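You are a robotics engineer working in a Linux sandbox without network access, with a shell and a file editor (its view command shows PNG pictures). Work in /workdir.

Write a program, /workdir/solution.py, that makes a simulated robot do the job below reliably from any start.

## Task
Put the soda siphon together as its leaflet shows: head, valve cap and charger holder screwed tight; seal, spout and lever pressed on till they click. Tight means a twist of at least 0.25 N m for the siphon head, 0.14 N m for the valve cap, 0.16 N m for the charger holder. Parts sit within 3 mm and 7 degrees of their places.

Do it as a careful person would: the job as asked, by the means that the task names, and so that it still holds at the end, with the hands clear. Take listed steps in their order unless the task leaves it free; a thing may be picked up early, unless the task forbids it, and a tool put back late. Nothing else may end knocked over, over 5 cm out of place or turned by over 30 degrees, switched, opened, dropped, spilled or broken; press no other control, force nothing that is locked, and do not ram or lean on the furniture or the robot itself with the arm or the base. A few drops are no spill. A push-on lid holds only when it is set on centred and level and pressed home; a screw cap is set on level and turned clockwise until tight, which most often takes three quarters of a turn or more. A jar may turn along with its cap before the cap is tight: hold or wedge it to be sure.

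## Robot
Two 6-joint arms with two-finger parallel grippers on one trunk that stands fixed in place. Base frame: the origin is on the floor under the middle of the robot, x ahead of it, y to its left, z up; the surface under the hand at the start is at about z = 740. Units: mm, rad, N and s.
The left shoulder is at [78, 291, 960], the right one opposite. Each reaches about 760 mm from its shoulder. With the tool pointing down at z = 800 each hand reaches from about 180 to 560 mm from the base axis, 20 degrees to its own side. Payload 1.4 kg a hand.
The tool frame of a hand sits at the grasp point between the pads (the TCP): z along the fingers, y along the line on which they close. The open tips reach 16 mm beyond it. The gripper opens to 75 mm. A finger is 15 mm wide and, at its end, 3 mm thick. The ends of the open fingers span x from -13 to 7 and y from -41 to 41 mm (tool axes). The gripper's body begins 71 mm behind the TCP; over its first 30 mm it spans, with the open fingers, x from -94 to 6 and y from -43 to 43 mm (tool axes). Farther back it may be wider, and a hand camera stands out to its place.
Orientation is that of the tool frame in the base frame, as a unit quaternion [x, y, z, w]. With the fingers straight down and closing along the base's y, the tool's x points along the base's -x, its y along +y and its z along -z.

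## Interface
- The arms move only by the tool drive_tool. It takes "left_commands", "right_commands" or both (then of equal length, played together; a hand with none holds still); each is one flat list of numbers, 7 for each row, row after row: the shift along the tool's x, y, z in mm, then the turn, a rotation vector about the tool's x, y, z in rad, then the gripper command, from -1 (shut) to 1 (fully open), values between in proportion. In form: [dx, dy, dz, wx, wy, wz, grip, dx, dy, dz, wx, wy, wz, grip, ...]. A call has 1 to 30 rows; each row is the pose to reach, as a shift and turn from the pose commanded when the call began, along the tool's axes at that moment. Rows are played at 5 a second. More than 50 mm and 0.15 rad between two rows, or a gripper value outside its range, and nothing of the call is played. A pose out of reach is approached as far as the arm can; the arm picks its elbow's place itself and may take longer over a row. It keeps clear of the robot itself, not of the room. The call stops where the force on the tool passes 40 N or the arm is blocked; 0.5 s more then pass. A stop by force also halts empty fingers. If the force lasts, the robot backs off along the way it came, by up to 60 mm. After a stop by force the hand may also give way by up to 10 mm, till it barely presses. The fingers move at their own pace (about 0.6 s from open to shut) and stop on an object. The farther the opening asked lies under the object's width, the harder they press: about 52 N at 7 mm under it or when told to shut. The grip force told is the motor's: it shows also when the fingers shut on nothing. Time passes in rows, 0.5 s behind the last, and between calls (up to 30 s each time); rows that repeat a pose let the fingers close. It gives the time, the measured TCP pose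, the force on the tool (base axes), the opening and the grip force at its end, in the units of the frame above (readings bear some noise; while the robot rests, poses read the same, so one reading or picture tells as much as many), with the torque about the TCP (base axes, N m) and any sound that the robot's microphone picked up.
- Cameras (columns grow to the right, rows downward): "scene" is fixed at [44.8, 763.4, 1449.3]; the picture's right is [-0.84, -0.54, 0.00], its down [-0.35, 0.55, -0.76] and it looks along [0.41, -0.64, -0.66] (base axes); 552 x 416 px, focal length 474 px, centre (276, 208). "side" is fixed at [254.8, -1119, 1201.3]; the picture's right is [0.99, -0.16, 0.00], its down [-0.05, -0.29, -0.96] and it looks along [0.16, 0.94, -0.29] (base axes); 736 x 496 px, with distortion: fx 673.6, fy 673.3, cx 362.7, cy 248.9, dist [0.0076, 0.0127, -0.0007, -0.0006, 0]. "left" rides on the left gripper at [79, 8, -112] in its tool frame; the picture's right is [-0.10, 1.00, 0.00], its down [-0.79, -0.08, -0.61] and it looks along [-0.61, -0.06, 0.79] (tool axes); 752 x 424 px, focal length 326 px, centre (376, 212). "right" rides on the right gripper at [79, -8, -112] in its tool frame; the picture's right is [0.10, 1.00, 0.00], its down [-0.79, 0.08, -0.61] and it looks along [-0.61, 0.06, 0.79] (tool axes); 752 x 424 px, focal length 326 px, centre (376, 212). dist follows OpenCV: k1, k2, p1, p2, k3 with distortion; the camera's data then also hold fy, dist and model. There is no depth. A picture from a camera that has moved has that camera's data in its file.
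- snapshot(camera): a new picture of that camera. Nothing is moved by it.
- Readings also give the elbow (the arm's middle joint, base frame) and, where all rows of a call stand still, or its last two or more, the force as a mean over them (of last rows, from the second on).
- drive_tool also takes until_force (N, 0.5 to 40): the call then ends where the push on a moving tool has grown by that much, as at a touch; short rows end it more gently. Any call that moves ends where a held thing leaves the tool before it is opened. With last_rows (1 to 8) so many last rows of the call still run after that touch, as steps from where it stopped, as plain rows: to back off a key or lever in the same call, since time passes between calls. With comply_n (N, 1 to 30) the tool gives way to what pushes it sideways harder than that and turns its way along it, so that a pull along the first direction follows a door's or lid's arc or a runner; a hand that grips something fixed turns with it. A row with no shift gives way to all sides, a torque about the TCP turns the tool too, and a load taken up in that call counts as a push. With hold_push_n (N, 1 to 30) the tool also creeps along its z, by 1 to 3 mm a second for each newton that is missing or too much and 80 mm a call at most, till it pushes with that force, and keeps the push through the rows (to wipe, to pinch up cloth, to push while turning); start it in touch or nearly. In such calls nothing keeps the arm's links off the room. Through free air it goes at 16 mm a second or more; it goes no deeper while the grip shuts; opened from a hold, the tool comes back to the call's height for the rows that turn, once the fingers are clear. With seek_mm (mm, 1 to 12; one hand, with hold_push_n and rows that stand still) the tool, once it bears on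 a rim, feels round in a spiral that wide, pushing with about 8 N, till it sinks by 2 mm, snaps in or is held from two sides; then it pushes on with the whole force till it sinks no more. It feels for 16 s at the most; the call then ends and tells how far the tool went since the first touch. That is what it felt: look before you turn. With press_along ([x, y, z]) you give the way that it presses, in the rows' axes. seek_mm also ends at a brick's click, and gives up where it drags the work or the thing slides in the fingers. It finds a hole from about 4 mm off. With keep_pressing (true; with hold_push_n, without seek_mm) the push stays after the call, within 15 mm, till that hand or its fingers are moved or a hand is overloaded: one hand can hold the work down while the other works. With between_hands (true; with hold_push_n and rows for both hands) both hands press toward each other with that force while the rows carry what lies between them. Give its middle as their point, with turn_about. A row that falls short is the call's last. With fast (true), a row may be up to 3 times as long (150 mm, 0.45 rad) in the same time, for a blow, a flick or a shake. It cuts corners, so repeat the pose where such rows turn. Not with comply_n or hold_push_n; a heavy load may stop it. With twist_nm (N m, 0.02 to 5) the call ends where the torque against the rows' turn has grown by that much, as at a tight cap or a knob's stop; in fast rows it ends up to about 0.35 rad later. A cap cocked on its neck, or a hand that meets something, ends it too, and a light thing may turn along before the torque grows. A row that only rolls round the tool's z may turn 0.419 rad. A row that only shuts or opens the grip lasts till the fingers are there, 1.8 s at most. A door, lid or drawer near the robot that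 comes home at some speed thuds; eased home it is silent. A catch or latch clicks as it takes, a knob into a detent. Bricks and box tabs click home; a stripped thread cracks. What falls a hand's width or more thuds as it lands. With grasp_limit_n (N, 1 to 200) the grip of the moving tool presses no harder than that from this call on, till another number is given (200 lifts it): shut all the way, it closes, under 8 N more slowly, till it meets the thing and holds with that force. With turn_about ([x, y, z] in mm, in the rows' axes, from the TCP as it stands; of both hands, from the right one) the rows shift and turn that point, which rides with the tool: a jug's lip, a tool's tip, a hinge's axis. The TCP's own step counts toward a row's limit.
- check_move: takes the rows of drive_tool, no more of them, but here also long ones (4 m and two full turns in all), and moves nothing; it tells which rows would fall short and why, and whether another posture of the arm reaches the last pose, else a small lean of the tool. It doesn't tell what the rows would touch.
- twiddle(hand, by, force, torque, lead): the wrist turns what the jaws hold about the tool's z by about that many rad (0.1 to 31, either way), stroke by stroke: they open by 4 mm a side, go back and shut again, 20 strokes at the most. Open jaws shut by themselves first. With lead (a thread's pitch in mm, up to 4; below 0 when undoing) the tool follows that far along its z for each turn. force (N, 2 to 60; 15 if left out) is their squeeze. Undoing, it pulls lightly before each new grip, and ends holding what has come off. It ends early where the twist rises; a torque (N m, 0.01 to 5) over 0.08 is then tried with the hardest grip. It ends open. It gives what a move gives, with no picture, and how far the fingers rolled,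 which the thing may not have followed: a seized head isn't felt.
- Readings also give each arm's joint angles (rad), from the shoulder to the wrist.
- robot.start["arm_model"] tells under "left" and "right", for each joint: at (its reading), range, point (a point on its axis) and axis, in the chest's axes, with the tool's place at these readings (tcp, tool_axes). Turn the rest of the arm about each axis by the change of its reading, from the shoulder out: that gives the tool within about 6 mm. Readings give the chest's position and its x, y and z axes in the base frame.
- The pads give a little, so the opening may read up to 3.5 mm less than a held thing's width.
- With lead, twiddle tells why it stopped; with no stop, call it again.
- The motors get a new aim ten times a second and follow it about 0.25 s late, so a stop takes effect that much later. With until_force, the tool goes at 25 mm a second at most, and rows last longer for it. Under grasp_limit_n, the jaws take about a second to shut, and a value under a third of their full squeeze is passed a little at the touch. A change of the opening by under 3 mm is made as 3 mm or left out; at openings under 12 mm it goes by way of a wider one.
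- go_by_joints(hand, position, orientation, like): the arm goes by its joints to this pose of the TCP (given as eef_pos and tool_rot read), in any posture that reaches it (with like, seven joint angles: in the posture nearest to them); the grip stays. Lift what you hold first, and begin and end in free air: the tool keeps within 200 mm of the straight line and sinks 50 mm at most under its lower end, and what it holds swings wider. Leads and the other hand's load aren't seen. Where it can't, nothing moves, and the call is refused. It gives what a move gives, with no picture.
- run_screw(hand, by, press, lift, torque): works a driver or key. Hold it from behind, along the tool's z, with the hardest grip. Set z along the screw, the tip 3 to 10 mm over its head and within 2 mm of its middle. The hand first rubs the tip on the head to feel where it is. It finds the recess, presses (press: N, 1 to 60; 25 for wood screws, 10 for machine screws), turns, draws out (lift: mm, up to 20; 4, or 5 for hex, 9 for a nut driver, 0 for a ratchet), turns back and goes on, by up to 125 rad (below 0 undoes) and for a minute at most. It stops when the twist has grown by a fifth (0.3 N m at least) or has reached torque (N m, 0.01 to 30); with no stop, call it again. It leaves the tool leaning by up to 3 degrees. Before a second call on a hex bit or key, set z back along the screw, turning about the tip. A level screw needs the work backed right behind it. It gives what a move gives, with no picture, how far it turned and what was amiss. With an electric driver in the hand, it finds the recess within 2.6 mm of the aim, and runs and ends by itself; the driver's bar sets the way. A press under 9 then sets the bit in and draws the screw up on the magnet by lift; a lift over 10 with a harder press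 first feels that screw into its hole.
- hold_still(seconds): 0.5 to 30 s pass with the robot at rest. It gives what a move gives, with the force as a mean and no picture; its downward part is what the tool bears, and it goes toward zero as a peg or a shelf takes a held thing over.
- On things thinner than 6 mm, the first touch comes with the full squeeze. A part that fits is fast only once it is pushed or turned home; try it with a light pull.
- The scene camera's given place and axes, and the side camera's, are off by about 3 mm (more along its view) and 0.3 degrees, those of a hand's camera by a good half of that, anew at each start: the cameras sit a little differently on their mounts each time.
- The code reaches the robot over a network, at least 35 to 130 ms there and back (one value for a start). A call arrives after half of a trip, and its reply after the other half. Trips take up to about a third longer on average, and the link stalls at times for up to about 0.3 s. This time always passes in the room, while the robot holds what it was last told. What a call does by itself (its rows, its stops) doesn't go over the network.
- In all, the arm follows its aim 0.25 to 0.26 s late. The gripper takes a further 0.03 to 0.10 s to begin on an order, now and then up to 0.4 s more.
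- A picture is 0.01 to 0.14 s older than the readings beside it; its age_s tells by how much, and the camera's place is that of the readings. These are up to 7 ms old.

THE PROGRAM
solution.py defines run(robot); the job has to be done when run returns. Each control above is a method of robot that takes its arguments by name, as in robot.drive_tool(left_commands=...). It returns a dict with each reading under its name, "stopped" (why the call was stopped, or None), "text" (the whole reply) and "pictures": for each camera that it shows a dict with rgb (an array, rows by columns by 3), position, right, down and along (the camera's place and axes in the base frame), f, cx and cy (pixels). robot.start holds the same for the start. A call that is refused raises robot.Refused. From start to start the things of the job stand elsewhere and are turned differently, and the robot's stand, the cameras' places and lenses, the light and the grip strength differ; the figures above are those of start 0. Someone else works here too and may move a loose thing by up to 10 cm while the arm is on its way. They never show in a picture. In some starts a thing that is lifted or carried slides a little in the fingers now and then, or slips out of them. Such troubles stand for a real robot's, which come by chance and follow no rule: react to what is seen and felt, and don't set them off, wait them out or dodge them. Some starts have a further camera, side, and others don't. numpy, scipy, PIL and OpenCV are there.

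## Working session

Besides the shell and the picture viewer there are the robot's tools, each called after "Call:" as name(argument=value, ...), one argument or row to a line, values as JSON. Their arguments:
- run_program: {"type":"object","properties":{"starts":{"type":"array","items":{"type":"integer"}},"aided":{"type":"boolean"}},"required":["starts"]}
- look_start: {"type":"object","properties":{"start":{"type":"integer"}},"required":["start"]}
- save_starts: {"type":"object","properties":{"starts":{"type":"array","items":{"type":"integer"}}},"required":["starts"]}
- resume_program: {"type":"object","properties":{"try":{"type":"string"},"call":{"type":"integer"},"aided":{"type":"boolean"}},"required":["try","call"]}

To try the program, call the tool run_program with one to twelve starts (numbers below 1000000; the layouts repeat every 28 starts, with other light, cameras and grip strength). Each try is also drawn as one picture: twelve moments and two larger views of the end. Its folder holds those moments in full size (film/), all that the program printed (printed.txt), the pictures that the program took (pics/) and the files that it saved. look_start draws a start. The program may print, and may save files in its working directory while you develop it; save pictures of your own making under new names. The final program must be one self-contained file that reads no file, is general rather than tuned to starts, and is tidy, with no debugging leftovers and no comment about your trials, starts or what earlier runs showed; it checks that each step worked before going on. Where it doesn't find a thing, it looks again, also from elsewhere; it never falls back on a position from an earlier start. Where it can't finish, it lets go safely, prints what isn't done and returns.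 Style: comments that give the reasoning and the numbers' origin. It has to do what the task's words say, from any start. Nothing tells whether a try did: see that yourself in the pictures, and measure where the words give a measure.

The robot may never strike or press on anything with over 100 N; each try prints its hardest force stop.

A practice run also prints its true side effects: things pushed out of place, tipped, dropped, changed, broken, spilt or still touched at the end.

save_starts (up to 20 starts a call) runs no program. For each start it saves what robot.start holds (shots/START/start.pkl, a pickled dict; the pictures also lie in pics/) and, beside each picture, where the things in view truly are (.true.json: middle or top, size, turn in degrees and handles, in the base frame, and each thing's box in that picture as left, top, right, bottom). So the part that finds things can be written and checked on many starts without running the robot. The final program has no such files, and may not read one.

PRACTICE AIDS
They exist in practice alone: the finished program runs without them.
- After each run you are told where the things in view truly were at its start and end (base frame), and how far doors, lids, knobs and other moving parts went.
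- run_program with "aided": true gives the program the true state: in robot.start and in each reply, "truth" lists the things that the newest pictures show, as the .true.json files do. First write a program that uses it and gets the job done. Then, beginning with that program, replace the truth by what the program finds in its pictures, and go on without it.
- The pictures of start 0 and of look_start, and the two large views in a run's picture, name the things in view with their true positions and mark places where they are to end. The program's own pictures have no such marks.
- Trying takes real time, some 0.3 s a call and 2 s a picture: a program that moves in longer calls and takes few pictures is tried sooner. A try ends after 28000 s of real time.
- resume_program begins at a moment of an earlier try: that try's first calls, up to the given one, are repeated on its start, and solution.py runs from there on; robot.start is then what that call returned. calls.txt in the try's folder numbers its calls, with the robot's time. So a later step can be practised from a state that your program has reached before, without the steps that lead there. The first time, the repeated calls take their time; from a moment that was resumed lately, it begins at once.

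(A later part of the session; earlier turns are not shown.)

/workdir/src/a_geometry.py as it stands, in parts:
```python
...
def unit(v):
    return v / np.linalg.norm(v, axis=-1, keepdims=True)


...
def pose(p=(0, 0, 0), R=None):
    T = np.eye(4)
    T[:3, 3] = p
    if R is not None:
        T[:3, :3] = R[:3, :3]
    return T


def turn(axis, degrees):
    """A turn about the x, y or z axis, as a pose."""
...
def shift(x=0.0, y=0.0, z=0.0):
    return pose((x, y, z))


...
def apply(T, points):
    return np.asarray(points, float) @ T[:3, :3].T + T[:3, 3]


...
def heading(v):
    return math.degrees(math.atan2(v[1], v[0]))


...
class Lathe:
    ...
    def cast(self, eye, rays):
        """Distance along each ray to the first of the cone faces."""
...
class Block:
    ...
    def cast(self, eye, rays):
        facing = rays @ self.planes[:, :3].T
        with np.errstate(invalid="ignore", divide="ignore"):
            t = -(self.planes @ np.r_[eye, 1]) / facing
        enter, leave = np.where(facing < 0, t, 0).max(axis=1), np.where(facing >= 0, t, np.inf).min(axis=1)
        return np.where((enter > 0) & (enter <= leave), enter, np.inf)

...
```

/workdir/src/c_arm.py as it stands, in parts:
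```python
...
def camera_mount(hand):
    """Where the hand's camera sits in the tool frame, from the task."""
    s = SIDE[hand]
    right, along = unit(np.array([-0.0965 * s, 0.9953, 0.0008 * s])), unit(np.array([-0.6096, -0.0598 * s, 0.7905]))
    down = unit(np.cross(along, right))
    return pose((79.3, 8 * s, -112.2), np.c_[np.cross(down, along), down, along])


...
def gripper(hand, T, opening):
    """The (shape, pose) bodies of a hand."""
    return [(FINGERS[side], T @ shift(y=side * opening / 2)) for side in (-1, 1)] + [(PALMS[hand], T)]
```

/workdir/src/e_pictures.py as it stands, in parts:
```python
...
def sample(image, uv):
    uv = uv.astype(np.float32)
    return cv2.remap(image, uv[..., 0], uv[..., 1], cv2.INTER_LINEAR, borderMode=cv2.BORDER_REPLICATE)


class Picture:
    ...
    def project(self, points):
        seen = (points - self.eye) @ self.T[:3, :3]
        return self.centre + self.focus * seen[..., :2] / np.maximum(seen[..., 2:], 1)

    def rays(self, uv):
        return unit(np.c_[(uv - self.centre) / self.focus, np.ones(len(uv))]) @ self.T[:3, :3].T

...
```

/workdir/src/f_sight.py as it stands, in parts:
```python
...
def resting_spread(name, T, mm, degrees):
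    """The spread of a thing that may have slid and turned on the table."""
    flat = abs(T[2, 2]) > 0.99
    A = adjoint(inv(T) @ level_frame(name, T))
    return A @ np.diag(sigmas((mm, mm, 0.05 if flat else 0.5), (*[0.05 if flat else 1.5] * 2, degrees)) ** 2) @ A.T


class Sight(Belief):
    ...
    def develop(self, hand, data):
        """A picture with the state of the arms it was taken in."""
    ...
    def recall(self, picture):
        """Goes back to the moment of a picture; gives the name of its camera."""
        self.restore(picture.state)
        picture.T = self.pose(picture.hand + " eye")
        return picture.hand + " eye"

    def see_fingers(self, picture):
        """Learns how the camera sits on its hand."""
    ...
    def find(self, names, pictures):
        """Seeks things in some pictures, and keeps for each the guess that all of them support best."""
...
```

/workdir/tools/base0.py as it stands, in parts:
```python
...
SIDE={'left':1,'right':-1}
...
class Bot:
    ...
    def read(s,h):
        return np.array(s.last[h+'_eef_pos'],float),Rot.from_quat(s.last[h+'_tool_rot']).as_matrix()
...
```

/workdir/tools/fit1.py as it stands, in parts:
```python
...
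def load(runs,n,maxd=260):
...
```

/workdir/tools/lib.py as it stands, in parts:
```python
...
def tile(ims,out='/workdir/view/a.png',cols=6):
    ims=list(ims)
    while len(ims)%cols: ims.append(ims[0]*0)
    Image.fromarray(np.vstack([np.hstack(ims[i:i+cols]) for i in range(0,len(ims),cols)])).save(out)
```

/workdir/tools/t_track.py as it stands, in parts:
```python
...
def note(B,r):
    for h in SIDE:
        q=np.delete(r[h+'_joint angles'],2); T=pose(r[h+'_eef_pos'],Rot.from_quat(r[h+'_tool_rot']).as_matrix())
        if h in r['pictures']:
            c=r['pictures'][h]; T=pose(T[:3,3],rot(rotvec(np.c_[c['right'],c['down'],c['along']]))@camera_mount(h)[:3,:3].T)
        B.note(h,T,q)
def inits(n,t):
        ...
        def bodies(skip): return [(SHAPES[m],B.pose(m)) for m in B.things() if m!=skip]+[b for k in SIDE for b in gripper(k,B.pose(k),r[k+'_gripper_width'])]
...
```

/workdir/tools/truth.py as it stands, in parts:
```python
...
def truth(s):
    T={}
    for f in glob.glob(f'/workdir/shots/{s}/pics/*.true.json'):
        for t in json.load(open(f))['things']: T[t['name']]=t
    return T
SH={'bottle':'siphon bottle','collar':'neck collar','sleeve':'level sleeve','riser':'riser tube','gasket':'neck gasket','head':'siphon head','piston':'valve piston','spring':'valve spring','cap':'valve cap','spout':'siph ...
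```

```bash
cd /workdir; cat tools/lib.py tools/t_find.py tools/base0.py tools/exp_body.py tools/truth.py; cat runs/011_start2801/printed.txt | cut -c1-400 | head -60; ls runs/011_start2801 runs/011_start2801/*/
```

```text
# loads the program's modules (src/a_*.py ...) into the caller's globals
import glob as _g, sys, pickle, time
sys.path.insert(0,'/workdir/tools')
for _f in sorted(_g.glob('/workdir/src/[a-y]_*.py')): exec(compile(open(_f).read(),_f,'exec'))
from PIL import Image
from truth import SH
np.set_printoptions(precision=2,suppress=True,linewidth=200)
def tile(ims,out='/workdir/view/a.png',cols=6):
    ims=list(ims)
    while len(ims)%cols: ims.append(ims[0]*0)
    Image.fromarray(np.vstack([np.hstack(ims[i:i+cols]) for i in range(0,len(ims),cols)])).save(out)
exec(open('/workdir/tools/t_track.py').read().split("if __name__")[0])
for run in sys.argv[1:]:
    L=pickle.load(open(f'/workdir/runs/{run}/log.pkl','rb')); TP=pickle.load(open(f'/workdir/runs/{run}/poses.pkl','rb'))
    B=Sight(); pics=[]; t0=time.time()
    for tag,h,r in L:
        if tag!='survey': continue
        note(B,r); B.opening={k:r[k+'_gripper_width'] for k in SIDE}; pics.append(B.develop(h,r['pictures'][h])); B.see_fingers(pics[-1])
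    tt={}
    for n in CUES:
        t=time.time(); B.find([n],pics); tt[n]=round(time.time()-t)
    # compare after a rigid alignment
    N=[n for n in B.things() if n in TP]; a=np.array([apply(B.pose(n),SHAPES[n].middle) for n in N]); b=np.array([apply(TP[n],SHAPES[n].middle) for n in N])
    k=np.linalg.norm(a-b,axis=1)<25; k[[i for i,n in enumerate(N) if n=='leaflet']]=False
    u,_,vt=np.linalg.svd((b[k]-b[k].mean(0))[:,:2].T@(a[k]-a[k].mean(0))[:,:2]); G=np.eye(4); G[:2,:2]=u@vt; G[:2,3]=b[k].mean(0)[:2]-G[:2,:2]@a[k].mean(0)[:2]
    e=np.linalg.norm(apply(G,a)-b,axis=1); an=[angle((G@B.pose(n))[:3,2],TP[n][:3,2]) if n in ROUND else np.degrees(np.linalg.norm(gap(G@B.pose(n),TP[n])[3:])) for n in N]
    print(run,round(time.time()-t0),'s','MISSING',[n for n in TP if n not in N],'extra',[n for n in B.things() if n not in TP],'med',np.median(e).round(1),'bad',{n:(round(x,1),round(y)) for n,x,y in zip(N,e,an) if x>2 or (y>3 and n!='block')},{n:t for n,t in tt.items() if t>4})
import numpy as np, math
from scipy.spatial.transform import Rotation as Rot
np.set_printoptions(precision=2, suppress=True, linewidth=200)
DOWN=np.array([[-1.,0,0],[0,1,0],[0,0,-1]])
def rv(v): return Rot.from_rotvec(v).as_matrix()
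def lg(R): return Rot.from_matrix(R).as_rotvec()
def rx(a): c,s=math.cos(a),math.sin(a); return np.array([[1,0,0],[0,c,-s],[0,s,c]])
def ry(a): c,s=math.cos(a),math.sin(a); return np.array([[c,0,s],[0,1,0],[-s,0,c]])
def rz(a): c,s=math.cos(a),math.sin(a); return np.array([[c,-s,0],[s,c,0],[0,0,1]])
def Rx(a): return rx(math.radians(a))
def Ry(a): return ry(math.radians(a))
def Rz(a): return rz(math.radians(a))
SIDE={'left':1,'right':-1}
LO=np.array([-2.583,-1.536,0.035,-1.536,0.035,-2.059]);HI=np.array([3.019,2.059,3.054,1.536,3.107,2.059])
def fk(h,q,full=False):
    s=SIDE[h]; q1,q2,q3,q4,q5,q6=q
    R=rz(-s*q1); b=np.array([60,300.*s,960]); j2=b+R@[20,0,0]
    R2=R@ry(q2); el=j2+R2@[0,0,264]
    R3=R2@ry(q3-np.pi/2); j4=el+R3@[245,0,60]
    R4=R3@ry(q4-np.pi/2); w=j4+R4@[0,0,-74]
    R5=R4@rx(s*(q5-np.pi/2)); R6=R5@rz(s*q6)@DOWN
    p=w+R6@[44,0,166.3]
    if full: return p,R6,[b,j2,el,j4,w],[-s*np.array([0,0,1.]),R[:,1],R[:,1],R[:,1],s*R4[:,0],s*R5[:,2]]
    return p,R6
LF=math.hypot(245,60); AF=math.atan2(60,245)
def ik(h,p,R):
    """returns q, margin (rad, <0 unreachable)"""
    s=SIDE[h]; w=p-R@[44,0,166.3]-[60,300.*s,960]
    a=math.atan2(w[1],w[0]); M=rz(-a)@R@DOWN
    # M = ry(t) rx(b) rz(c)
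    b=math.asin(max(-1,min(1,-M[1,2]))); t=math.atan2(M[0,2],M[2,2]); c=math.atan2(M[1,0],M[1,1])
    x=math.hypot(w[0],w[1])-20+74*math.sin(t); z=w[2]+74*math.cos(t)
    d=math.hypot(x,z); cs=(d*d-264**2-LF**2)/(2*264*LF)
    if abs(cs)>1: return None,-(d-264-LF)/100 if cs>1 else -1
    e=math.acos(cs)
    q2=math.atan2(x,z)-math.atan2(LF*math.sin(e),264+LF*math.cos(e))
    q3=e+AF
    q4=t-q2-q3+np.pi
    q=np.array([-s*a,q2,q3,q4,np.pi/2+s*b,s*c])
    return q,min((q-LO).min(),(HI-q).min(),e)
import pickle,time
CAM={'left':np.array([79,8,-112.]),'right':np.array([79,-8,-112.])}
class Bot:
    def __init__(s,robot):
        s.r=robot; s.last=robot.start; s.grip={'left':1.,'right':1.}
        s.cmd={h:s.read(h) for h in s.grip}; s.log=[]
    def read(s,h):
        return np.array(s.last[h+'_eef_pos'],float),Rot.from_quat(s.last[h+'_tool_rot']).as_matrix()
    def keep(s,r,tag=''):
        s.last={**s.last,**r}; return r
    def snap(s,h,tag=''):
        r=s.keep(s.r.snapshot(camera=h)); s.log.append((tag,h,dict(s.last))); return r
    def go(s,h,p,R,grip=None,step=30,astep=0.12,hold=1,**kw):
        if grip is not None: s.grip[h]=grip
        p=np.array(p,float)
        if ik(h,p,R)[1]<0.01: print('UNREACHABLE',h,p,ik(h,p,R)); return None
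        while True:
            p0,R0=s.cmd[h]
            d=R0.T@(p-p0); w=lg(R0.T@R)
            n=max(1,int(np.ceil(max(np.linalg.norm(d)/step,np.linalg.norm(w)/astep))))
            m=min(n,30-hold); rows=[]
            for i in list(range(1,m+1))+[m]*hold: rows+=[*(d*i/n),*(w*i/n),s.grip[h]]
            r=s.keep(s.r.drive_tool(**{h+'_commands':[float(x) for x in rows]},**kw),'go')
            s.cmd[h]=(p0+R0@d*m/n,R0@rv(w*m/n))
            if r['stopped'] or 'out of reach' in r['text']:
                print('STOP',r['stopped'],[l for l in r['text'].split('\n') if 'reach' in l]); s.cmd[h]=s.read(h); break
            if m==n: break
        q,Q=s.read(h)
        print(h,'to',p,'err',q-p,np.degrees(lg(Q@R.T)),'F',r[h+'_ft_force'],r[h+'_ft_torque'],'t',r['time_s'])
        return r
    def save(s,name='log.pkl'):
        pickle.dump(s.log,open(name,'wb'))
def run(robot):
    b=Bot(robot); h='left'
    b.go('right',[300,-450,1020],Rz(-40)@Ry(-10)@DOWN); b.go(h,[330,250,1000],DOWN)
    def probe(tag,path,show=False):
        p0,R0=b.cmd[h]; rows=[]
        for p,R in path: rows+=[*(R0.T@(np.array(p,float)-p0)),*lg(R0.T@R),1.]
        r=robot.check_move(left_commands=[float(x) for x in rows])
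        if show: print({k:v for k,v in r.items()})
        import re
        t=r['text']; m=re.search(r'[Rr]ows? (\d+)',t); k=int(m.group(1))-1 if m else None
        print(tag,path[k][0] if k is not None and k<len(path) else None,'ikfail',[i+1 for i,(p,R) in enumerate(path) if ik(h,np.array(p,float),R)[1]<0][:1],t[:130].replace('\n',' '))
    k=0
    for yaw,t,z in((-90,0,760),(0,0,760),(0,0,820),(0,0,900),(0,40,760)):
        for y in(0,120,300,520):
            R=Rz(yaw if y<300 else -yaw)@Ry(-t)@DOWN
            probe(f'yaw{yaw} t{t} z{z} y{y}',[((x,y,z),R) for x in range(340,40,-10)],k==0); k+=1
    for x,y in((140,0),(140,80),(60,80),(140,500),(60,520),(0,540)):
        R=Rz(-70 if y<300 else 80)@DOWN
        probe(f'down {x} {y}',[((x,y,z),R) for z in range(990,700,-10)])
    for z in (1000,1100,1200):
        R=Rz(-70)@Ry(-80)@DOWN
        probe(f'high {z}',[((x,-100,z),R) for x in range(340,40,-10)])
    for x,y,z,yaw,t in((300,200,1000,0,0),):
        for yy,R in((-40,Rz(70)@Ry(-30)@DOWN),(-60,Rz(70)@Ry(-60)@DOWN)):
            b.go(h,[380,200,860+100],Rz(-20)@DOWN); b.go('right',[330,yy,1060],R); b.snap('right','palm')
            b.go(h,[380,200,900],Rz(60)@DOWN); b.snap('right','palm')
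    b.save()
import json,glob,numpy as np
def truth(s):
    T={}
    for f in glob.glob(f'/workdir/shots/{s}/pics/*.true.json'):
        for t in json.load(open(f))['things']: T[t['name']]=t
    return T
SH={'bottle':'siphon bottle','collar':'neck collar','sleeve':'level sleeve','riser':'riser tube','gasket':'neck gasket','head':'siphon head','piston':'valve piston','spring':'valve spring','cap':'valve cap','spout':'siphon spout','seal':'inlet seal','charger':'gas charger','holder':'charger holder','lever':'siphon lever'}
{'stopped': None, 'text': "left hand would fall short: row 13, 14, 15, 16, 17, 18, 19, 20, 21, 22, 23, 24, 25, 26, 27, 28, 29, 30 (row 13: the arm would meet the robot's body; short by 7.0 mm and 0.0 rad; no clear posture reaches the last pose from here)", 'left hand would fall short': "row 13, 14, 15, 16, 17, 18, 19, 20, 21, 22, 23, 24, 25, 26, 27, 28, 29, 30 (row 13: the arm would meet the robot
yaw-90 t0 z760 y0 (220, 0, 760) ikfail [] left hand would fall short: row 13, 14, 15, 16, 17, 18, 19, 20, 21, 22, 23, 24, 25, 26, 27, 28, 29, 30 (row 13: the arm would meet
yaw-90 t0 z760 y120 (220, 120, 760) ikfail [] left hand would fall short: row 13, 14, 15, 16, 17, 18, 19, 20, 21, 22, 23, 24, 25, 26, 27, 28, 29, 30 (row 13: the arm would meet
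yaw-90 t0 z760 y300 (220, 300, 760) ikfail [21] left hand would fall short: row 13, 14, 15, 16, 17, 18, 19, 20, 21, 22, 23, 24, 25, 26, 27, 28, 29, 30 (row 13: the arm would meet
yaw-90 t0 z760 y520 None ikfail [] every row is in reach
yaw0 t0 z760 y0 (160, 0, 760) ikfail [] left hand would fall short: row 19, 20, 21, 22, 23, 24, 25, 26, 27, 28, 29, 30 (row 19: the arm would meet the robot's body; short
yaw0 t0 z760 y120 (160, 120, 760) ikfail [] left hand would fall short: row 19, 20, 21, 22, 23, 24, 25, 26, 27, 28, 29, 30 (row 19: the arm would meet the robot's body; short
yaw0 t0 z760 y300 (200, 300, 760) ikfail [24] left hand would fall short: row 15, 16, 17, 18, 19, 20, 21, 22, 23, 24, 25, 26, 27, 28, 29, 30 (row 15: the arm would meet the rob
yaw0 t0 z760 y520 None ikfail [] every row is in reach
yaw0 t0 z820 y0 (160, 0, 820) ikfail [] left hand would fall short: row 19, 20, 21, 22, 23, 24, 25, 26, 27, 28, 29, 30 (row 19: the arm would meet the robot's body; short
yaw0 t0 z820 y120 (160, 120, 820) ikfail [] left hand would fall short: row 19, 20, 21, 22, 23, 24, 25, 26, 27, 28, 29, 30 (row 19: the arm would meet the robot's body; short
yaw0 t0 z820 y300 (220, 300, 820) ikfail [] left hand would fall short: row 13, 14, 15, 16, 17, 18, 19, 20, 21, 22, 23, 24, 25, 26, 27, 28, 29, 30 (row 13: the arm would meet
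yaw0 t0 z820 y520 None ikfail [] every row is in reach
yaw0 t0 z900 y0 (80, 0, 900) ikfail [] left hand would fall short: row 27, 28, 29, 30 (row 27: the arm would meet the robot's body; short by 6.0 mm and 0.0 rad; no clear
yaw0 t0 z900 y120 None ikfail [] every row is in reach
yaw0 t0 z900 y300 (200, 300, 900) ikfail [30] left hand would fall short: row 15, 16, 17, 18, 19, 20, 21, 22, 23, 24, 25, 26, 27, 28, 29, 30 (row 15: the arm would meet the rob
yaw0 t0 z900 y520 None ikfail [] every row is in reach
yaw0 t40 z760 y0 (310, 0, 760) ikfail [] left hand would fall short: row 4, 5, 6, 7, 8, 9, 10, 11, 12, 13, 14, 15, 16, 17, 18, 19, 20, 21, 22, 23, 24, 25, 26, 27, 28, 29, 
yaw0 t40 z760 y120 (310, 120, 760) ikfail [30] left hand would fall short: row 4, 5, 6, 7, 8, 9, 10, 11, 12, 13, 14, 15, 16, 17, 18, 19, 20, 21, 22, 23, 24, 25, 26, 27, 28, 29, 
yaw0 t40 z760 y300 (310, 300, 760) ikfail [7] left hand would fall short: row 4, 5, 6, 7, 8, 9, 10, 11, 12, 13, 14, 15, 16, 17, 18, 19, 20, 21, 22, 23, 24, 25, 26, 27, 28, 29, 
yaw0 t40 z760 y520 None ikfail [] every row is in reach
down 140 0 (140, 0, 870) ikfail [] left hand would fall short: row 13, 14, 15, 16, 17, 18, 19, 20, 21, 22, 23, 24, 25, 26, 27, 28, 29 (row 13: the arm would meet the
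down 140 80 (140, 80, 870) ikfail [] left hand would fall short: row 13, 14, 15, 16, 17, 18, 19, 20, 21, 22, 23, 24, 25, 26, 27, 28, 29 (row 13: the arm would meet the
down 60 80 (60, 80, 870) ikfail [] left hand would fall short: row 13, 14, 15, 16, 17, 18, 19, 20, 21, 22, 23, 24, 25, 26, 27, 28, 29 (row 13: the arm would meet the
down 140 500 (140, 500, 750) ikfail [] left hand would fall short: row 25, 26, 27, 28, 29 (row 25: the arm would meet the robot's body; short by 5.0 mm and 0.0 rad; no c
down 60 520 (60, 520, 750) ikfail [] left hand would fall short: row 25, 26, 27, 28, 29 (row 25: the arm would meet the robot's body; short by 4.0 mm and 0.0 rad; no c
down 0 540 None ikfail [] every row is in reach
high 1000 (50, -100, 1000) ikfail [] left hand would fall short: row 30 (row 30: the arm would meet the robot's body; short by 12.0 mm and 0.0 rad; no clear posture re
high 1100 (50, -100, 1100) ikfail [] left hand would fall short: row 30 (row 30: the arm would meet the robot's body; short by 12.0 mm and 0.0 rad; no clear posture re
high 1200 (50, -100, 1200) ikfail [] left hand would fall short: row 30 (row 30: the arm would meet the robot's body; short by 12.0 mm and 0.0 rad; no clear posture re
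runs/011_start2801:
calls.txt
film
film.png
log.pkl
pics
printed.txt
solution.py

runs/011_start2801/film/:
00_0s.png
01_0s.png
02_5s.png
03_5s.png
04_11s.png
05_11s.png
06_17s.png
07_17s.png
08_22s.png
09_22s.png
10_22s.png
11_22s.png

runs/011_start2801/pics/:
000_left.json
000_left.png
000_right.json
000_right.png
000_scene.json
000_scene.png
000_side.json
000_side.png
036_right.json
036_right.png
038_right.json
038_right.png
042_right.json
042_right.png
045_right.json
045_right.png
```

View /workdir/start0/pics/000_scene.png

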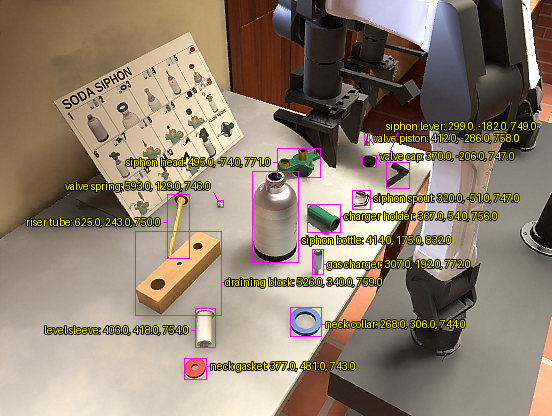

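```bash
cd /workdir; export OPENBLAS_NUM_THREADS=1; sed -n 1,40p tools/t_track.py; cat > /tmp/palm.py <<'E'
exec(open('/workdir/tools/t_track.py').read().split("if __name__")[0])
L=pickle.load(open('/workdir/runs/011_start2801/log.pkl','rb'))
B=Sight(); ims=[]
for tag,h,r in L:
    note(B,r); p=B.develop(h,r['pictures'][h]); im=p.rgb.copy()
    for sh,T in gripper('left',B.pose('left'),75):
        for s in sh.solids:
            for a,b in s.ends:
                u=p.project(apply(T,[a,b])); cv2.line(im,tuple(u[0].astype(int).tolist()),tuple(u[1].astype(int).tolist()),(0,255,0),1)
    ims.append(im)
tile(ims,cols=2)
E
rm -f view/a.png; python /tmp/palm.py
```

```text
# tracks truth-initialised parts through logged pictures; collects colours
exec(open('/workdir/tools/lib.py').read())
from scipy.spatial.transform import Rotation as Rot
SH2={**SH,'block':'draining block','leaflet':'leaflet'}
def draw(pic,fits):
    im=pic.rgb.copy()
    for n,f,ok in fits:
        if not len(f.outline): continue
        uv=pic.project(apply(f.T,f.outline.points))
        for u in uv: cv2.circle(im,(int(u[0]*16),int(u[1]*16)),6,(0,255,0) if ok else (255,0,255),-1,cv2.LINE_AA,4)
    return im[::-1,::-1]
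def note(B,r):
    for h in SIDE:
        q=np.delete(r[h+'_joint angles'],2); T=pose(r[h+'_eef_pos'],Rot.from_quat(r[h+'_tool_rot']).as_matrix())
        if h in r['pictures']:
            c=r['pictures'][h]; T=pose(T[:3,3],rot(rotvec(np.c_[c['right'],c['down'],c['along']]))@camera_mount(h)[:3,:3].T)
        B.note(h,T,q)
def inits(n,t):
    c=pose(t['centre']); H=t['size'][2]; R=turn('z',t['yaw'])
    if n=='leaflet': return [pose((*t['centre'][:2],740))@turn('z',t['yaw']+90)@shift(-96)]
    if n=='head': return [pose((*t['centre'][:2],740))@R@shift(-8,-9)]
    if n=='lever': return [c@turn('z',t['yaw']+a)@turn('x',b)@shift(-35,0,-22) for a in(0,180) for b in(90,-90)]
    if n=='spout': return [c@turn('z',t['yaw']+a)@turn('x',b)@shift(-21.5,0,-18.5) for a in(0,180) for b in(90,-90)]
    if t['tilt']<5: return [pose((*t['centre'][:2],740))@R]
    H=SHAPES[n].middle[2]
    return [c@turn('z',a)@turn('x',t['tilt'])@shift(0,0,-H) for a in range(0,360,15)]
if __name__=='__main__':
  out=[]
  for run in sys.argv[1:]:
    L=pickle.load(open(f'/workdir/runs/{run}/log.pkl','rb')); TT={t['name']:t for _,_,r in L for t in r['truth']}
    B=Belief(); todo={}
    for n in SHAPES:
        if SH2[n] not in TT: continue
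        I=inits(n,TT[SH2[n]])
        if len(I)==1: B.add(n,None,I[0],np.diag(sigmas((3,3,.05),(.05,.05,1)) if n in('head','leaflet') else sigmas((.4,.4,.05),(.05,.05,.5)))**2)
        else: todo[n]=I
    ims=[]; t0=time.time()
    for tag,h,r in L:
        note(B,r); pic=Picture(r['pictures'][h],B.pose(h+' eye')); fits=[]
        def bodies(skip): return [(SHAPES[m],B.pose(m)) for m in B.things() if m!=skip]+[b for k in SIDE for b in gripper(k,B.pose(k),r[k+'_gripper_width'])]
```

View /workdir/view/a.png

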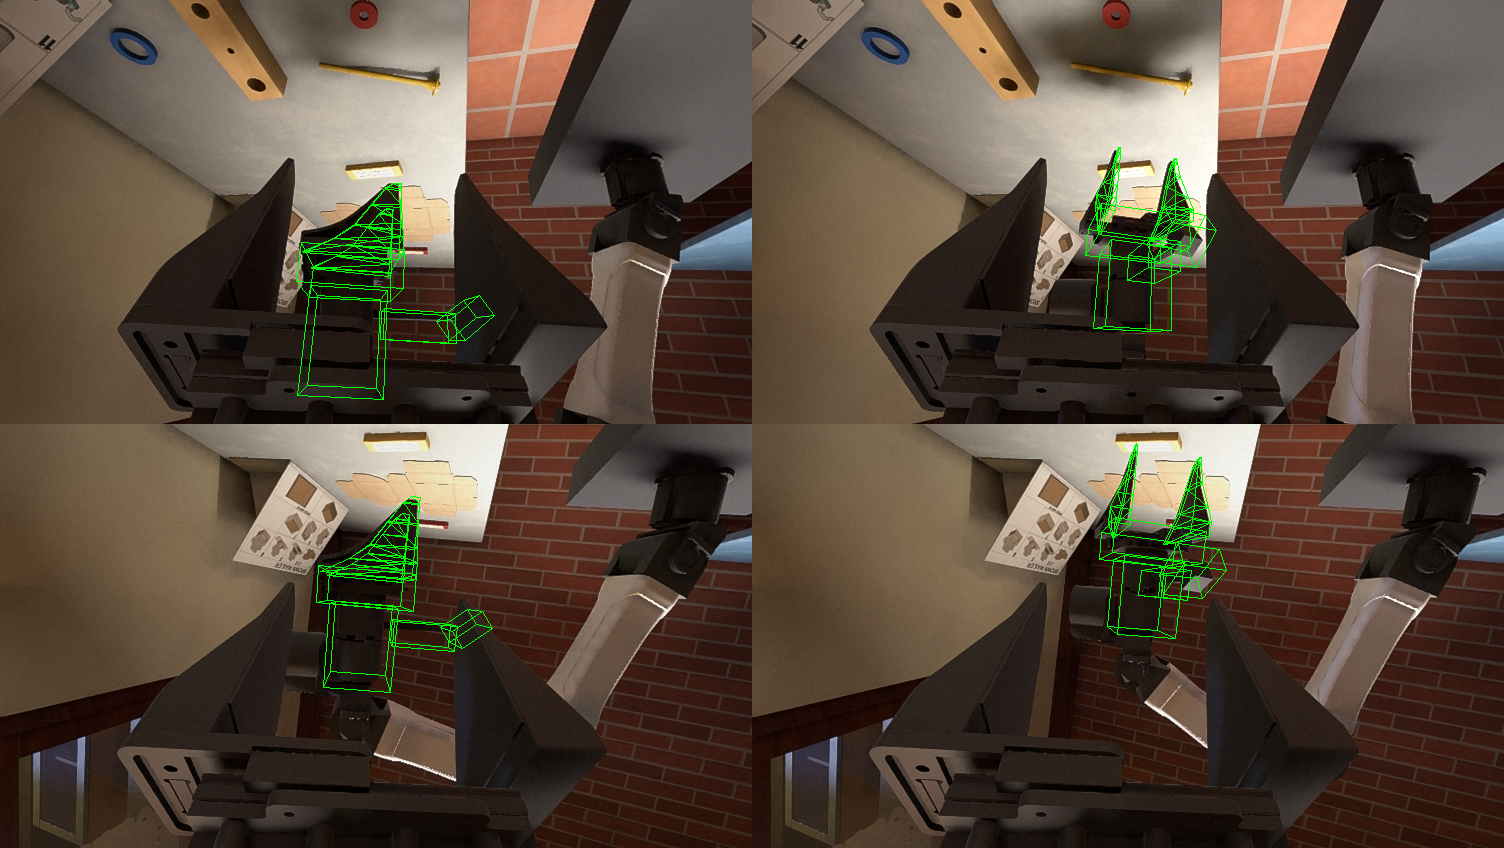

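```bash
cd /workdir; export OPENBLAS_NUM_THREADS=1; cat > /tmp/palm.py <<'E'
exec(open('/workdir/tools/t_track.py').read().split("if __name__")[0])
L=pickle.load(open('/workdir/runs/011_start2801/log.pkl','rb'))
B=Sight(); ims=[]
for tag,h,r in L:
    note(B,r); p=B.develop(h,r['pictures'][h]); T=B.pose('left')
    # rectify on the plane through the gripper's axis facing the camera
    c=apply(T,(-44,0,0)); d=p.eye-c; d[2]=0; d=unit(d); u=np.cross(UP,d)
    print(T[:3,0],u, np.linalg.norm(p.eye-c), p.eye-c)
    a,z=np.meshgrid(np.arange(-160,160,.5),np.arange(330,-30,-.5))
    P=c+a[...,None]*u+z[...,None]*UP
    im=sample(p.rgb,p.project(P)); im=(255*(im/255.)**.5).astype(np.uint8)
    for k in range(-160,160,20): im[::8,2*(k+160)]=(0,255,0) if k else (255,0,0)
    for k in range(0,330,20): im[2*(330-k),::8]=(0,255,0) if k%100 else (255,0,0)
    ims.append(im)
tile([ims[2],ims[3]],cols=2)
E
rm -f view/a.png; python /tmp/palm.py
```

```text
[-0.94  0.34 -0.  ] [ 0.94 -0.35  0.  ] 400.4175532460459 [-128.59 -345.98  155.23]
[-0.51 -0.86  0.  ] [ 0.97 -0.26  0.  ] 468.0571934281228 [-108.22 -400.26  217.16]
[-0.94  0.34 -0.  ] [ 0.94 -0.33  0.  ] 409.4916968320761 [-132.06 -377.3    88.82]
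[-0.5  -0.86  0.  ] [ 0.97 -0.25  0.  ] 468.8639364063973 [-111.9  -430.34  148.73]
```

View /workdir/view/a.png

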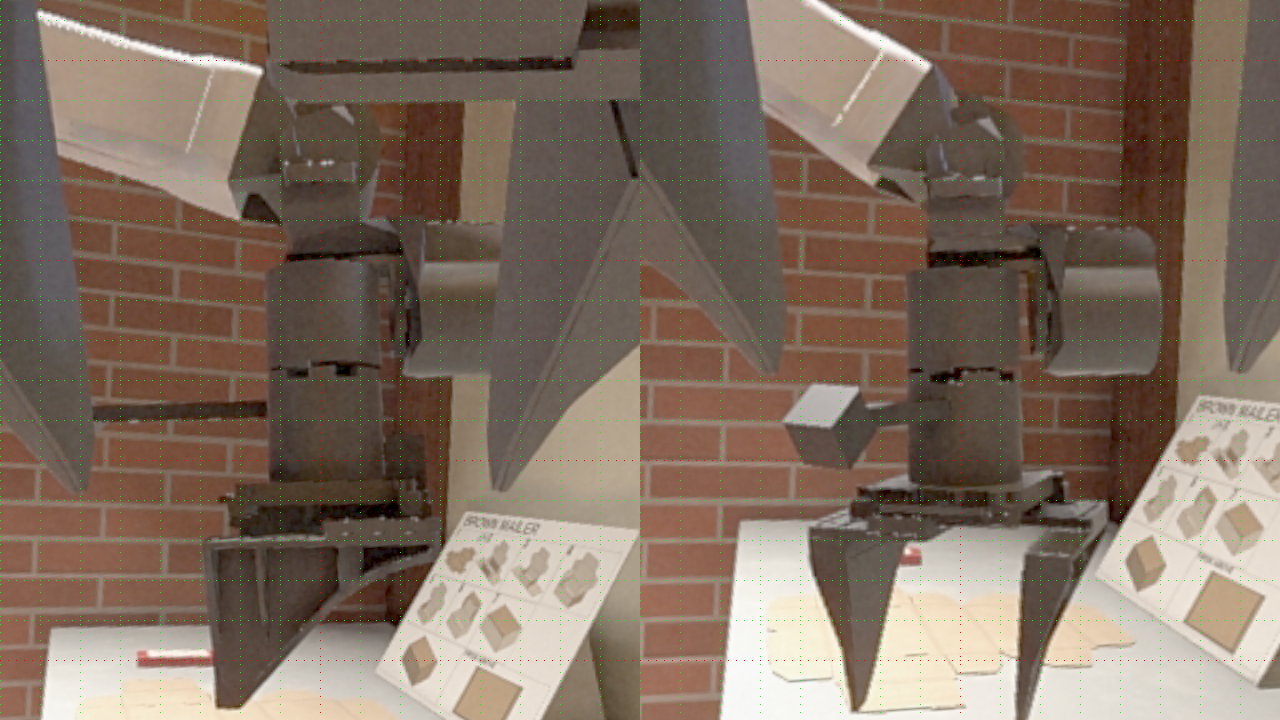

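```bash
cd /workdir; export OPENBLAS_NUM_THREADS=1
cat > /tmp/leaf.py <<'E'
exec(open('/workdir/tools/t_track.py').read().split("if __name__")[0])
def find_leaflet(self,pictures):
    up, across = np.mgrid[-0.15:1.16:0.1, -255:256:30].reshape(2, -1)
    sheet = np.c_[134*up, across, 265*up]
    sheet[up<0] = np.c_[297*up, across, 0*up][up<0]
    within = (np.abs(across)<210)&(up>0)&(up<1)
    maps=[]
    for p in pictures:
        self.recall(p)
        paper=(p.pale&p.lit).astype(np.float32)
        busy=cv2.blur(paper*p.steep,(21,21))
        m=np.minimum(busy/0.2,1)-0.4
        uv = np.mgrid[0:p.size[1]:8, 0:p.size[0]:8][::-1]
        hid=np.isfinite(cast(self.bodies('leaflet'),p.eye,p.rays(uv.reshape(2,-1).T))[0]).reshape(uv.shape[1:])
        maps.append((m[::8,::8]*~cv2.dilate(hid.astype(np.uint8),np.ones((3,3))).astype(bool)).astype(np.float32))
    def score(places):
        pts=np.array([apply(shift(x,y,TABLE)@turn('z',a),sheet) for x,y,a in places])
        return sum(cv2.remap(m,(p.project(pts)/8).astype(np.float32),None,cv2.INTER_LINEAR) for p,m in zip(pictures,maps))@np.where(within,1,-1.)
    places=np.mgrid[450:851:25,-500:501:40,-50:51:10].reshape(3,-1).T
    s=score(places); best=places[s.argmax()]
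    places=best+np.mgrid[-24:25:6,-40:41:8,-8:9:2].reshape(3,-1).T
    s=score(places); return places[s.argmax()],s.max(),maps
for run in sys.argv[1:]:
    L=pickle.load(open(f'/workdir/runs/{run}/log.pkl','rb')); TP=pickle.load(open(f'/workdir/runs/{run}/poses.pkl','rb'))
    B=Sight(); pics=[]; t0=time.time()
    for tag,h,r in L:
        if tag!='survey': continue
        note(B,r); B.opening={k:r[k+'_gripper_width'] for k in SIDE}; pics.append(B.develop(h,r['pictures'][h])); B.see_fingers(pics[-1])
    B.find(['head','collar','gasket','block','riser','holder','bottle'],pics)
    t0=time.time(); b,s,maps=find_leaflet(B,pics)
    TT={t['name']:t for _,_,r in L for t in r['truth']}
    T=inits('leaflet',TT['leaflet'])[0]
    print(run,b,round(s),T[:2,3],round(heading(T[:3,0])),round(time.time()-t0,1))
E
timeout 560 python /tmp/leaf.py $(cd runs; ls -d 010*)
```

```text
010_start2800 [681  84  -2] 374 [706.01  75.32] 1 0.7Traceback (most recent call last):
  File "/tmp/leaf.py", line 32, in <module>
    T=inits('leaflet',TT['leaflet'])[0]
                      ~~^^^^^^^^^^^
KeyError: 'leaflet'
```

```bash
cd /workdir; export OPENBLAS_NUM_THREADS=1; python - <<'E'
import sys; sys.path.insert(0,'tools')
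from truth import *
for s in range(28):
    T=truth(s); print(s,[(n,[round(x) for x in t['centre']],round(t['yaw'])) for n,t in T.items() if 'leaflet' in n],end='; ')
print(); print(sorted({n for s in range(28) for n in truth(s)}-set(SH.values())))
E
sed -i "s/T=inits('leaflet',TT\['leaflet'\])\[0\]/T=inits('leaflet',TT['leaflet'])[0] if 'leaflet' in TT else np.eye(4)/" /tmp/leaf.py; timeout 560 python /tmp/leaf.py $(cd runs; ls -d 010*)
```

```text
0 []; 1 []; 2 []; 3 []; 4 []; 5 []; 6 []; 7 []; 8 []; 9 []; 10 []; 11 []; 12 []; 13 []; 14 []; 15 []; 16 []; 17 []; 18 []; 19 []; 20 []; 21 []; 22 []; 23 []; 24 []; 25 []; 26 []; 27 []; 
['brown mailer right inner wall', 'draining block', 'walnut fudge bar']
010_start2800 [681  84  -2] 374 [706.01  75.32] 1 0.7
010_start2801 [ 756 -428   40] 188 [0. 0.] 0 0.6
010_start2803 [725 236 -10] 299 [745.53 221.03] -6 0.6
010_start2804 [750  44   4] 270 [0. 0.] 0 0.7
010_start2808 [ 768 -180  -46] 288 [ 795.02 -183.55] -49 0.6
010_start2809 [650 188   4] 253 [673.18 181.98] 9 0.7
010_start2811 [775  36   0] 235 [0. 0.] 0 0.7
010_start2814 [663 -12  -4] 340 [684.93  -4.64] -8 0.7
010_start2823 [775  -4   4] 242 [0. 0.] 0 0.6
010_start2824 [ 718 -164    2] 309 [0. 0.] 0 0.6
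```

```bash
cd /workdir; export OPENBLAS_NUM_THREADS=1; cat >> /tmp/leaf.py <<'E'
    T=shift(b[0],b[1],TABLE)@turn('z',b[2]); B.add('leaflet',None,T,resting_spread('leaflet',T,25,4))
    ok=[B.see(p,['leaflet']) for p in pics]; T2=B.pose('leaflet'); print('   ',T2[:2,3],heading(T2[:3,0]),[list(o.values()) for o in ok])
    for p in (pics[2] if b[1]>0 else pics[2],pics[-3]):
        B.recall(p); im=p.rgb.copy()
        for X,c in((T,(255,0,0)),(T2,(0,255,0))):
            cv2.polylines(im,[p.project(apply(X,[(0,-210,0),(0,210,0),(134,210,265),(134,-210,265)])).astype(np.int32)],True,c,2)
        IM.append(cv2.resize(im[::-1,::-1],None,fx=.5,fy=.5,interpolation=cv2.INTER_AREA))
tile(IM,cols=4)
E
sed -i '1a IM=[]' /tmp/leaf.py; rm -f view/a.png; timeout 560 python /tmp/leaf.py $(cd runs; ls -d 010*)
```

```text
010_start2800 [681  84  -2] 374 [706.01  75.32] 1 0.6
    [705.6   74.92] 1.3502672121712287 [[True], [True], [True], [True], [True], [], [True], [True], [True], [True]]
010_start2801 [ 756 -428   40] 188 [0. 0.] 0 0.6
    [ 756. -428.] 40.0 [[], [], [], [], [], [], [], [False], [], []]
010_start2803 [725 236 -10] 299 [745.53 221.03] -6 0.7
    [746.66 225.  ] -6.205441438460689 [[], [], [True], [True], [True], [], [True], [True], [], []]
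010_start2804 [750  44   4] 270 [0. 0.] 0 0.7
    [780.52  37.46] 5.245195927588428 [[], [True], [True], [True], [True], [], [True], [True], [], []]
010_start2808 [ 768 -180  -46] 288 [ 795.02 -183.55] -49 0.7
    [ 776.6  -198.02] -48.99637432465818 [[], [True], [True], [], [], [], [True], [True], [], [True]]
010_start2809 [650 188   4] 253 [673.18 181.98] 9 0.6
    [669.86 175.71] 6.846195174082076 [[], [], [True], [], [], [], [True], [True], [], []]
010_start2811 [775  36   0] 235 [0. 0.] 0 0.6
    [809.02  41.78] -2.2455322952997507 [[], [True], [True], [True], [True], [], [True], [True], [], []]
010_start2814 [663 -12  -4] 340 [684.93  -4.64] -8 0.6
    [672.6    6.19] -8.826120158273516 [[], [], [True], [], [], [], [], [True], [], [True]]
010_start2823 [775  -4   4] 242 [0. 0.] 0 0.6
    [808.34  14.  ] 0.862490390179102 [[], [True], [True], [True], [True], [], [True], [True], [], [True]]
010_start2824 [ 718 -164    2] 309 [0. 0.] 0 0.7
    [ 742.94 -160.06] 2.61995757219482 [[], [True], [True], [], [], [], [], [True], [True], [True]]
```

View /workdir/view/a.png

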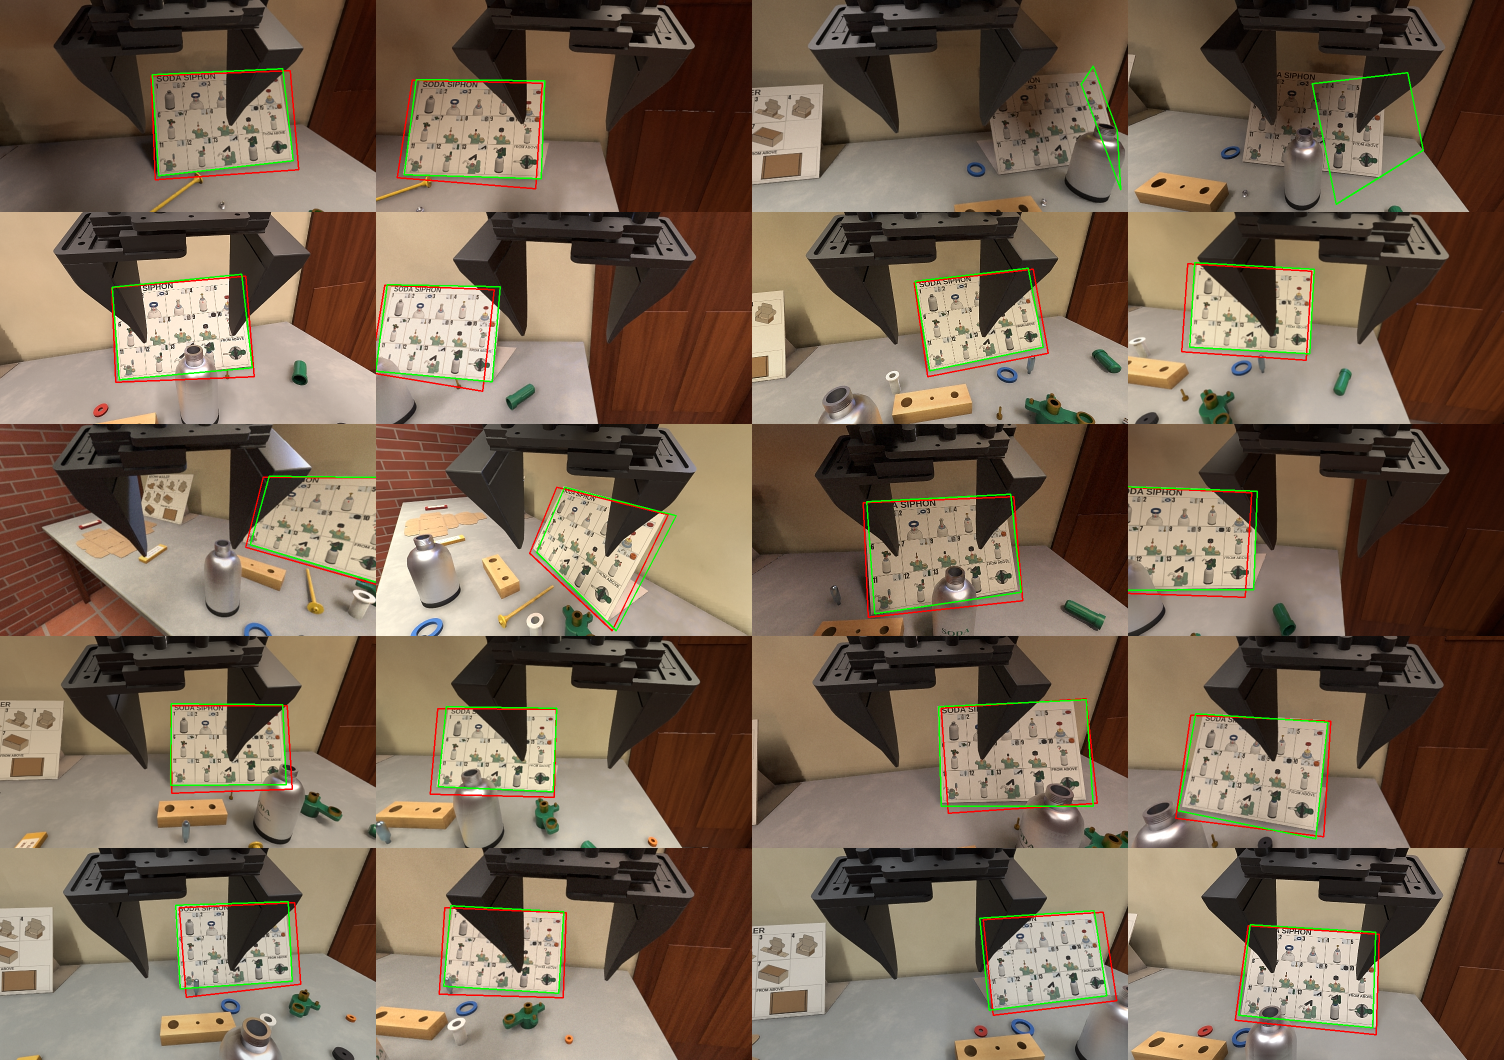

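```bash
cd /workdir; export OPENBLAS_NUM_THREADS=1; cat > /tmp/leaf2.py <<'E'
exec(open('/workdir/tools/t_track.py').read().split("if __name__")[0])
def find_leaflet(self,pictures,k,thr,off,W,rim):
    up, across = np.mgrid[-0.15:1.16:0.1, -255:256:30].reshape(2, -1)
    sheet = np.c_[134*up, across, 265*up]
    within = (np.abs(across)<W)&(up>0)&(up<1)
    maps=[]
    for p in pictures:
        self.recall(p)
        busy=cv2.blur(p.steep.astype(np.float32),(k,k))
        m=np.minimum(busy/thr,1)-off
        maps.append((m[::4,::4]*p.free).astype(np.float32))
    def score(places):
        pts=np.array([apply(shift(x,y,TABLE)@turn('z',a),sheet) for x,y,a in places])
        return sum(cv2.remap(m,(p.project(pts)/4).astype(np.float32),None,cv2.INTER_LINEAR) for p,m in zip(pictures,maps))@np.where(within,1,-rim)
    places=np.mgrid[450:876:25,-500:501:40,-60:61:10].reshape(3,-1).T
    s=score(places); best=places[s.argmax()]
    places=best+np.mgrid[-24:25:6,-40:41:8,-8:9:2].reshape(3,-1).T
    s=score(places); return places[s.argmax()],s.max(),maps
REF=[(706,75,1),(0,0,0),(746,223,-6),(780,37,5),(795,-184,-49),(673,182,9),(809,42,-2),(685,-5,-8),(808,14,1),(743,-160,3)]
for run,ref in zip(sys.argv[1:],REF):
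    L=pickle.load(open(f'/workdir/runs/{run}/log.pkl','rb'))
    B=Sight(); pics=[]; t0=time.time()
    for tag,h,r in L:
        if tag!='survey': continue
        note(B,r); B.opening={k:r[k+'_gripper_width'] for k in SIDE}; pics.append(B.develop(h,r['pictures'][h])); B.see_fingers(pics[-1])
    B.find(['head','collar','gasket','block','riser','holder','bottle'],pics)
    for p in pics:
        B.recall(p)
        uv = np.mgrid[0:p.size[1]:4, 0:p.size[0]:4][::-1]
        hid=np.isfinite(cast(B.bodies('leaflet'),p.eye,p.rays(uv.reshape(2,-1).T))[0]).reshape(uv.shape[1:])
        p.free=cv2.dilate(hid.astype(np.uint8),np.ones((5,5)))==0
    print(run,end=' ')
    for a in ((21,.2,.4,210,1.),(15,.4,.5,210,1.),(11,.5,.5,210,.5),(15,.5,.5,210,0.)):
        b,s,_=find_leaflet(B,pics,*a); print(b-ref,round(s),end=' | ')
    print()
E
timeout 560 python /tmp/leaf2.py $(cd runs; ls -d 010*)
```

```text
010_start2800 [-31   9  -3] 349 | [-19   9  -3] 289 | [-19   9  -3] 183 | [ 76 257 -57] 125 | 
010_start2801 [ 688 -196    2] 218 | [ 700 -172   -2] 180 | [ 706 -172    0] 114 | [ 700 -188    0] 83 | 
010_start2803 [-21  29  -8] 302 | [-21   5  -4] 232 | [-3 29 -6] 147 | [ -39 -667   56] 129 | 
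010_start2804 [-36  15  -5] 267 | [-18  -1  -1] 236 | [-17   7  -1] 154 | [  69 -561   45] 100 | 
010_start2808 [-33   4   5] 287 | [-20   4   3] 233 | [-2 12  1] 152 | [ 4 12 -3] 122 | 
010_start2809 [-29 -10  -1] 235 | [ -4 -42  -3] 168 | [ 152 -626    9] 124 | [ 159 -602   57] 176 | 
010_start2811 [-53 178 -48] 236 | [-22  -6   0] 195 | [-22  -6   0] 132 | [ 35 218 -62] 97 | 
010_start2814 [-16 -15   8] 310 | [-4  1  2] 259 | [  2 -15   6] 165 | [  2 -15   6] 108 | 
010_start2823 [-27 -26   5] 240 | [-20   6  -1] 215 | [-14  14  -3] 142 | [-14  14  -3] 94 | 
010_start2824 [-31   4  -1] 305 | [-12   4  -3] 231 | [-18   4  -1] 144 | [  25 -108   59] 104 | 
```

```bash
cd /workdir; export OPENBLAS_NUM_THREADS=1; cat > /tmp/m.py <<'E'
exec(open('/workdir/tools/lib.py').read())
from scipy.spatial.transform import Rotation as Rot
import os
A={h:[] for h in SIDE}
for s in os.listdir('shots'):
    r=pickle.load(open(f'shots/{s}/start.pkl','rb'))
    for h in SIDE:
        c=r['pictures'][h]; T=pose(r[h+'_eef_pos'],Rot.from_quat(r[h+'_tool_rot']).as_matrix())
        M=inv(T)@pose(c['position'],np.c_[c['right'],c['down'],c['along']])
        g=gap(camera_mount(h),M); A[h].append([*g[:3],*np.degrees(g[3:]),c['f'],c['cx'],c['cy'],*c['rgb'].shape[:2],len(c)])
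for h in SIDE: print(np.mean(A[h],0),'\n',np.std(A[h],0))
print(c.keys(), r.keys())
from truth import truth
for s in range(28):
    T=truth(s); R={k:min(math.hypot(T[v]['centre'][0]-60,abs(T[v]['centre'][1])-300),999) for k,v in SH.items() if v in T}
    print(s,{k:round(v) for k,v in R.items() if v>640},end=' ')
E
python /tmp/m.py; python -c "
import json;print(json.load(open('shots/0/pics/000_scene.true.json'))['things'][:2])"
```

```text
[ -0.44  -0.33   0.12  -0.04   0.04   0.05 326.2  376.   212.   424.   752.     9.  ] 
 [0.4  0.41 0.18 0.09 0.06 0.06 0.   0.   0.   0.   0.   0.  ]
[ -0.33   0.26  -0.29   0.05   0.03  -0.02 326.2  376.   212.   424.   752.     9.  ] 
 [0.19 0.17 0.17 0.08 0.08 0.05 0.   0.   0.   0.   0.   0.  ]
dict_keys(['position', 'right', 'down', 'along', 'f', 'cx', 'cy', 'age_s', 'rgb']) dict_keys(['stopped', 'text', 'time_s', 'left_eef_pos', 'left_tool_rot', 'left_ft_force', 'left_ft_torque', 'left_gripper_width', 'left_gripper_force', 'left_joint angles', 'left_elbow', 'right_eef_pos', 'right_tool_rot', 'right_ft_force', 'right_ft_torque', 'right_gripper_width', 'right_gripper_force', 'right_joint angles', 'right_elbow', 'chest position', 'chest axes', 'pictures', 'arm_model'])
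0 {} 1 {'collar': 715} 2 {'head': 651} 3 {'piston': 670} 4 {'collar': 696, 'sleeve': 640, 'charger': 679} 5 {} 6 {} 7 {'bottle': 643, 'riser': 667, 'charger': 709} 8 {} 9 {'charger': 654} 10 {} 11 {'piston': 726} 12 {} 13 {} 14 {} 15 {} 16 {} 17 {} 18 {'riser': 680, 'gasket': 664, 'head': 664} 19 {} 20 {'sleeve': 650} 21 {'head': 679, 'holder': 650} 22 {} 23 {'collar': 683, 'charger': 721} 24 {'collar': 656} 25 {'head': 649} 26 {'cap': 645} 27 {'gasket': 663, 'head': 698} [{'name': 'siphon bottle', 'centre': [414.0, 175.0, 832.0], 'size': [89.0, 89.0, 185.0], 'yaw': -50.0, 'tilt': 0, 'foot_top_z': [740.0, 925.0], 'box': [252, 171, 298, 262]}, {'name': 'neck collar', 'centre': [268.0, 306.0, 744.0], 'size': [56.0, 56.0, 9.0], 'yaw': 5.0, 'tilt': 0, 'foot_top_z': [740.0, 749.0], 'box': [290, 307, 321, 336]}]
```

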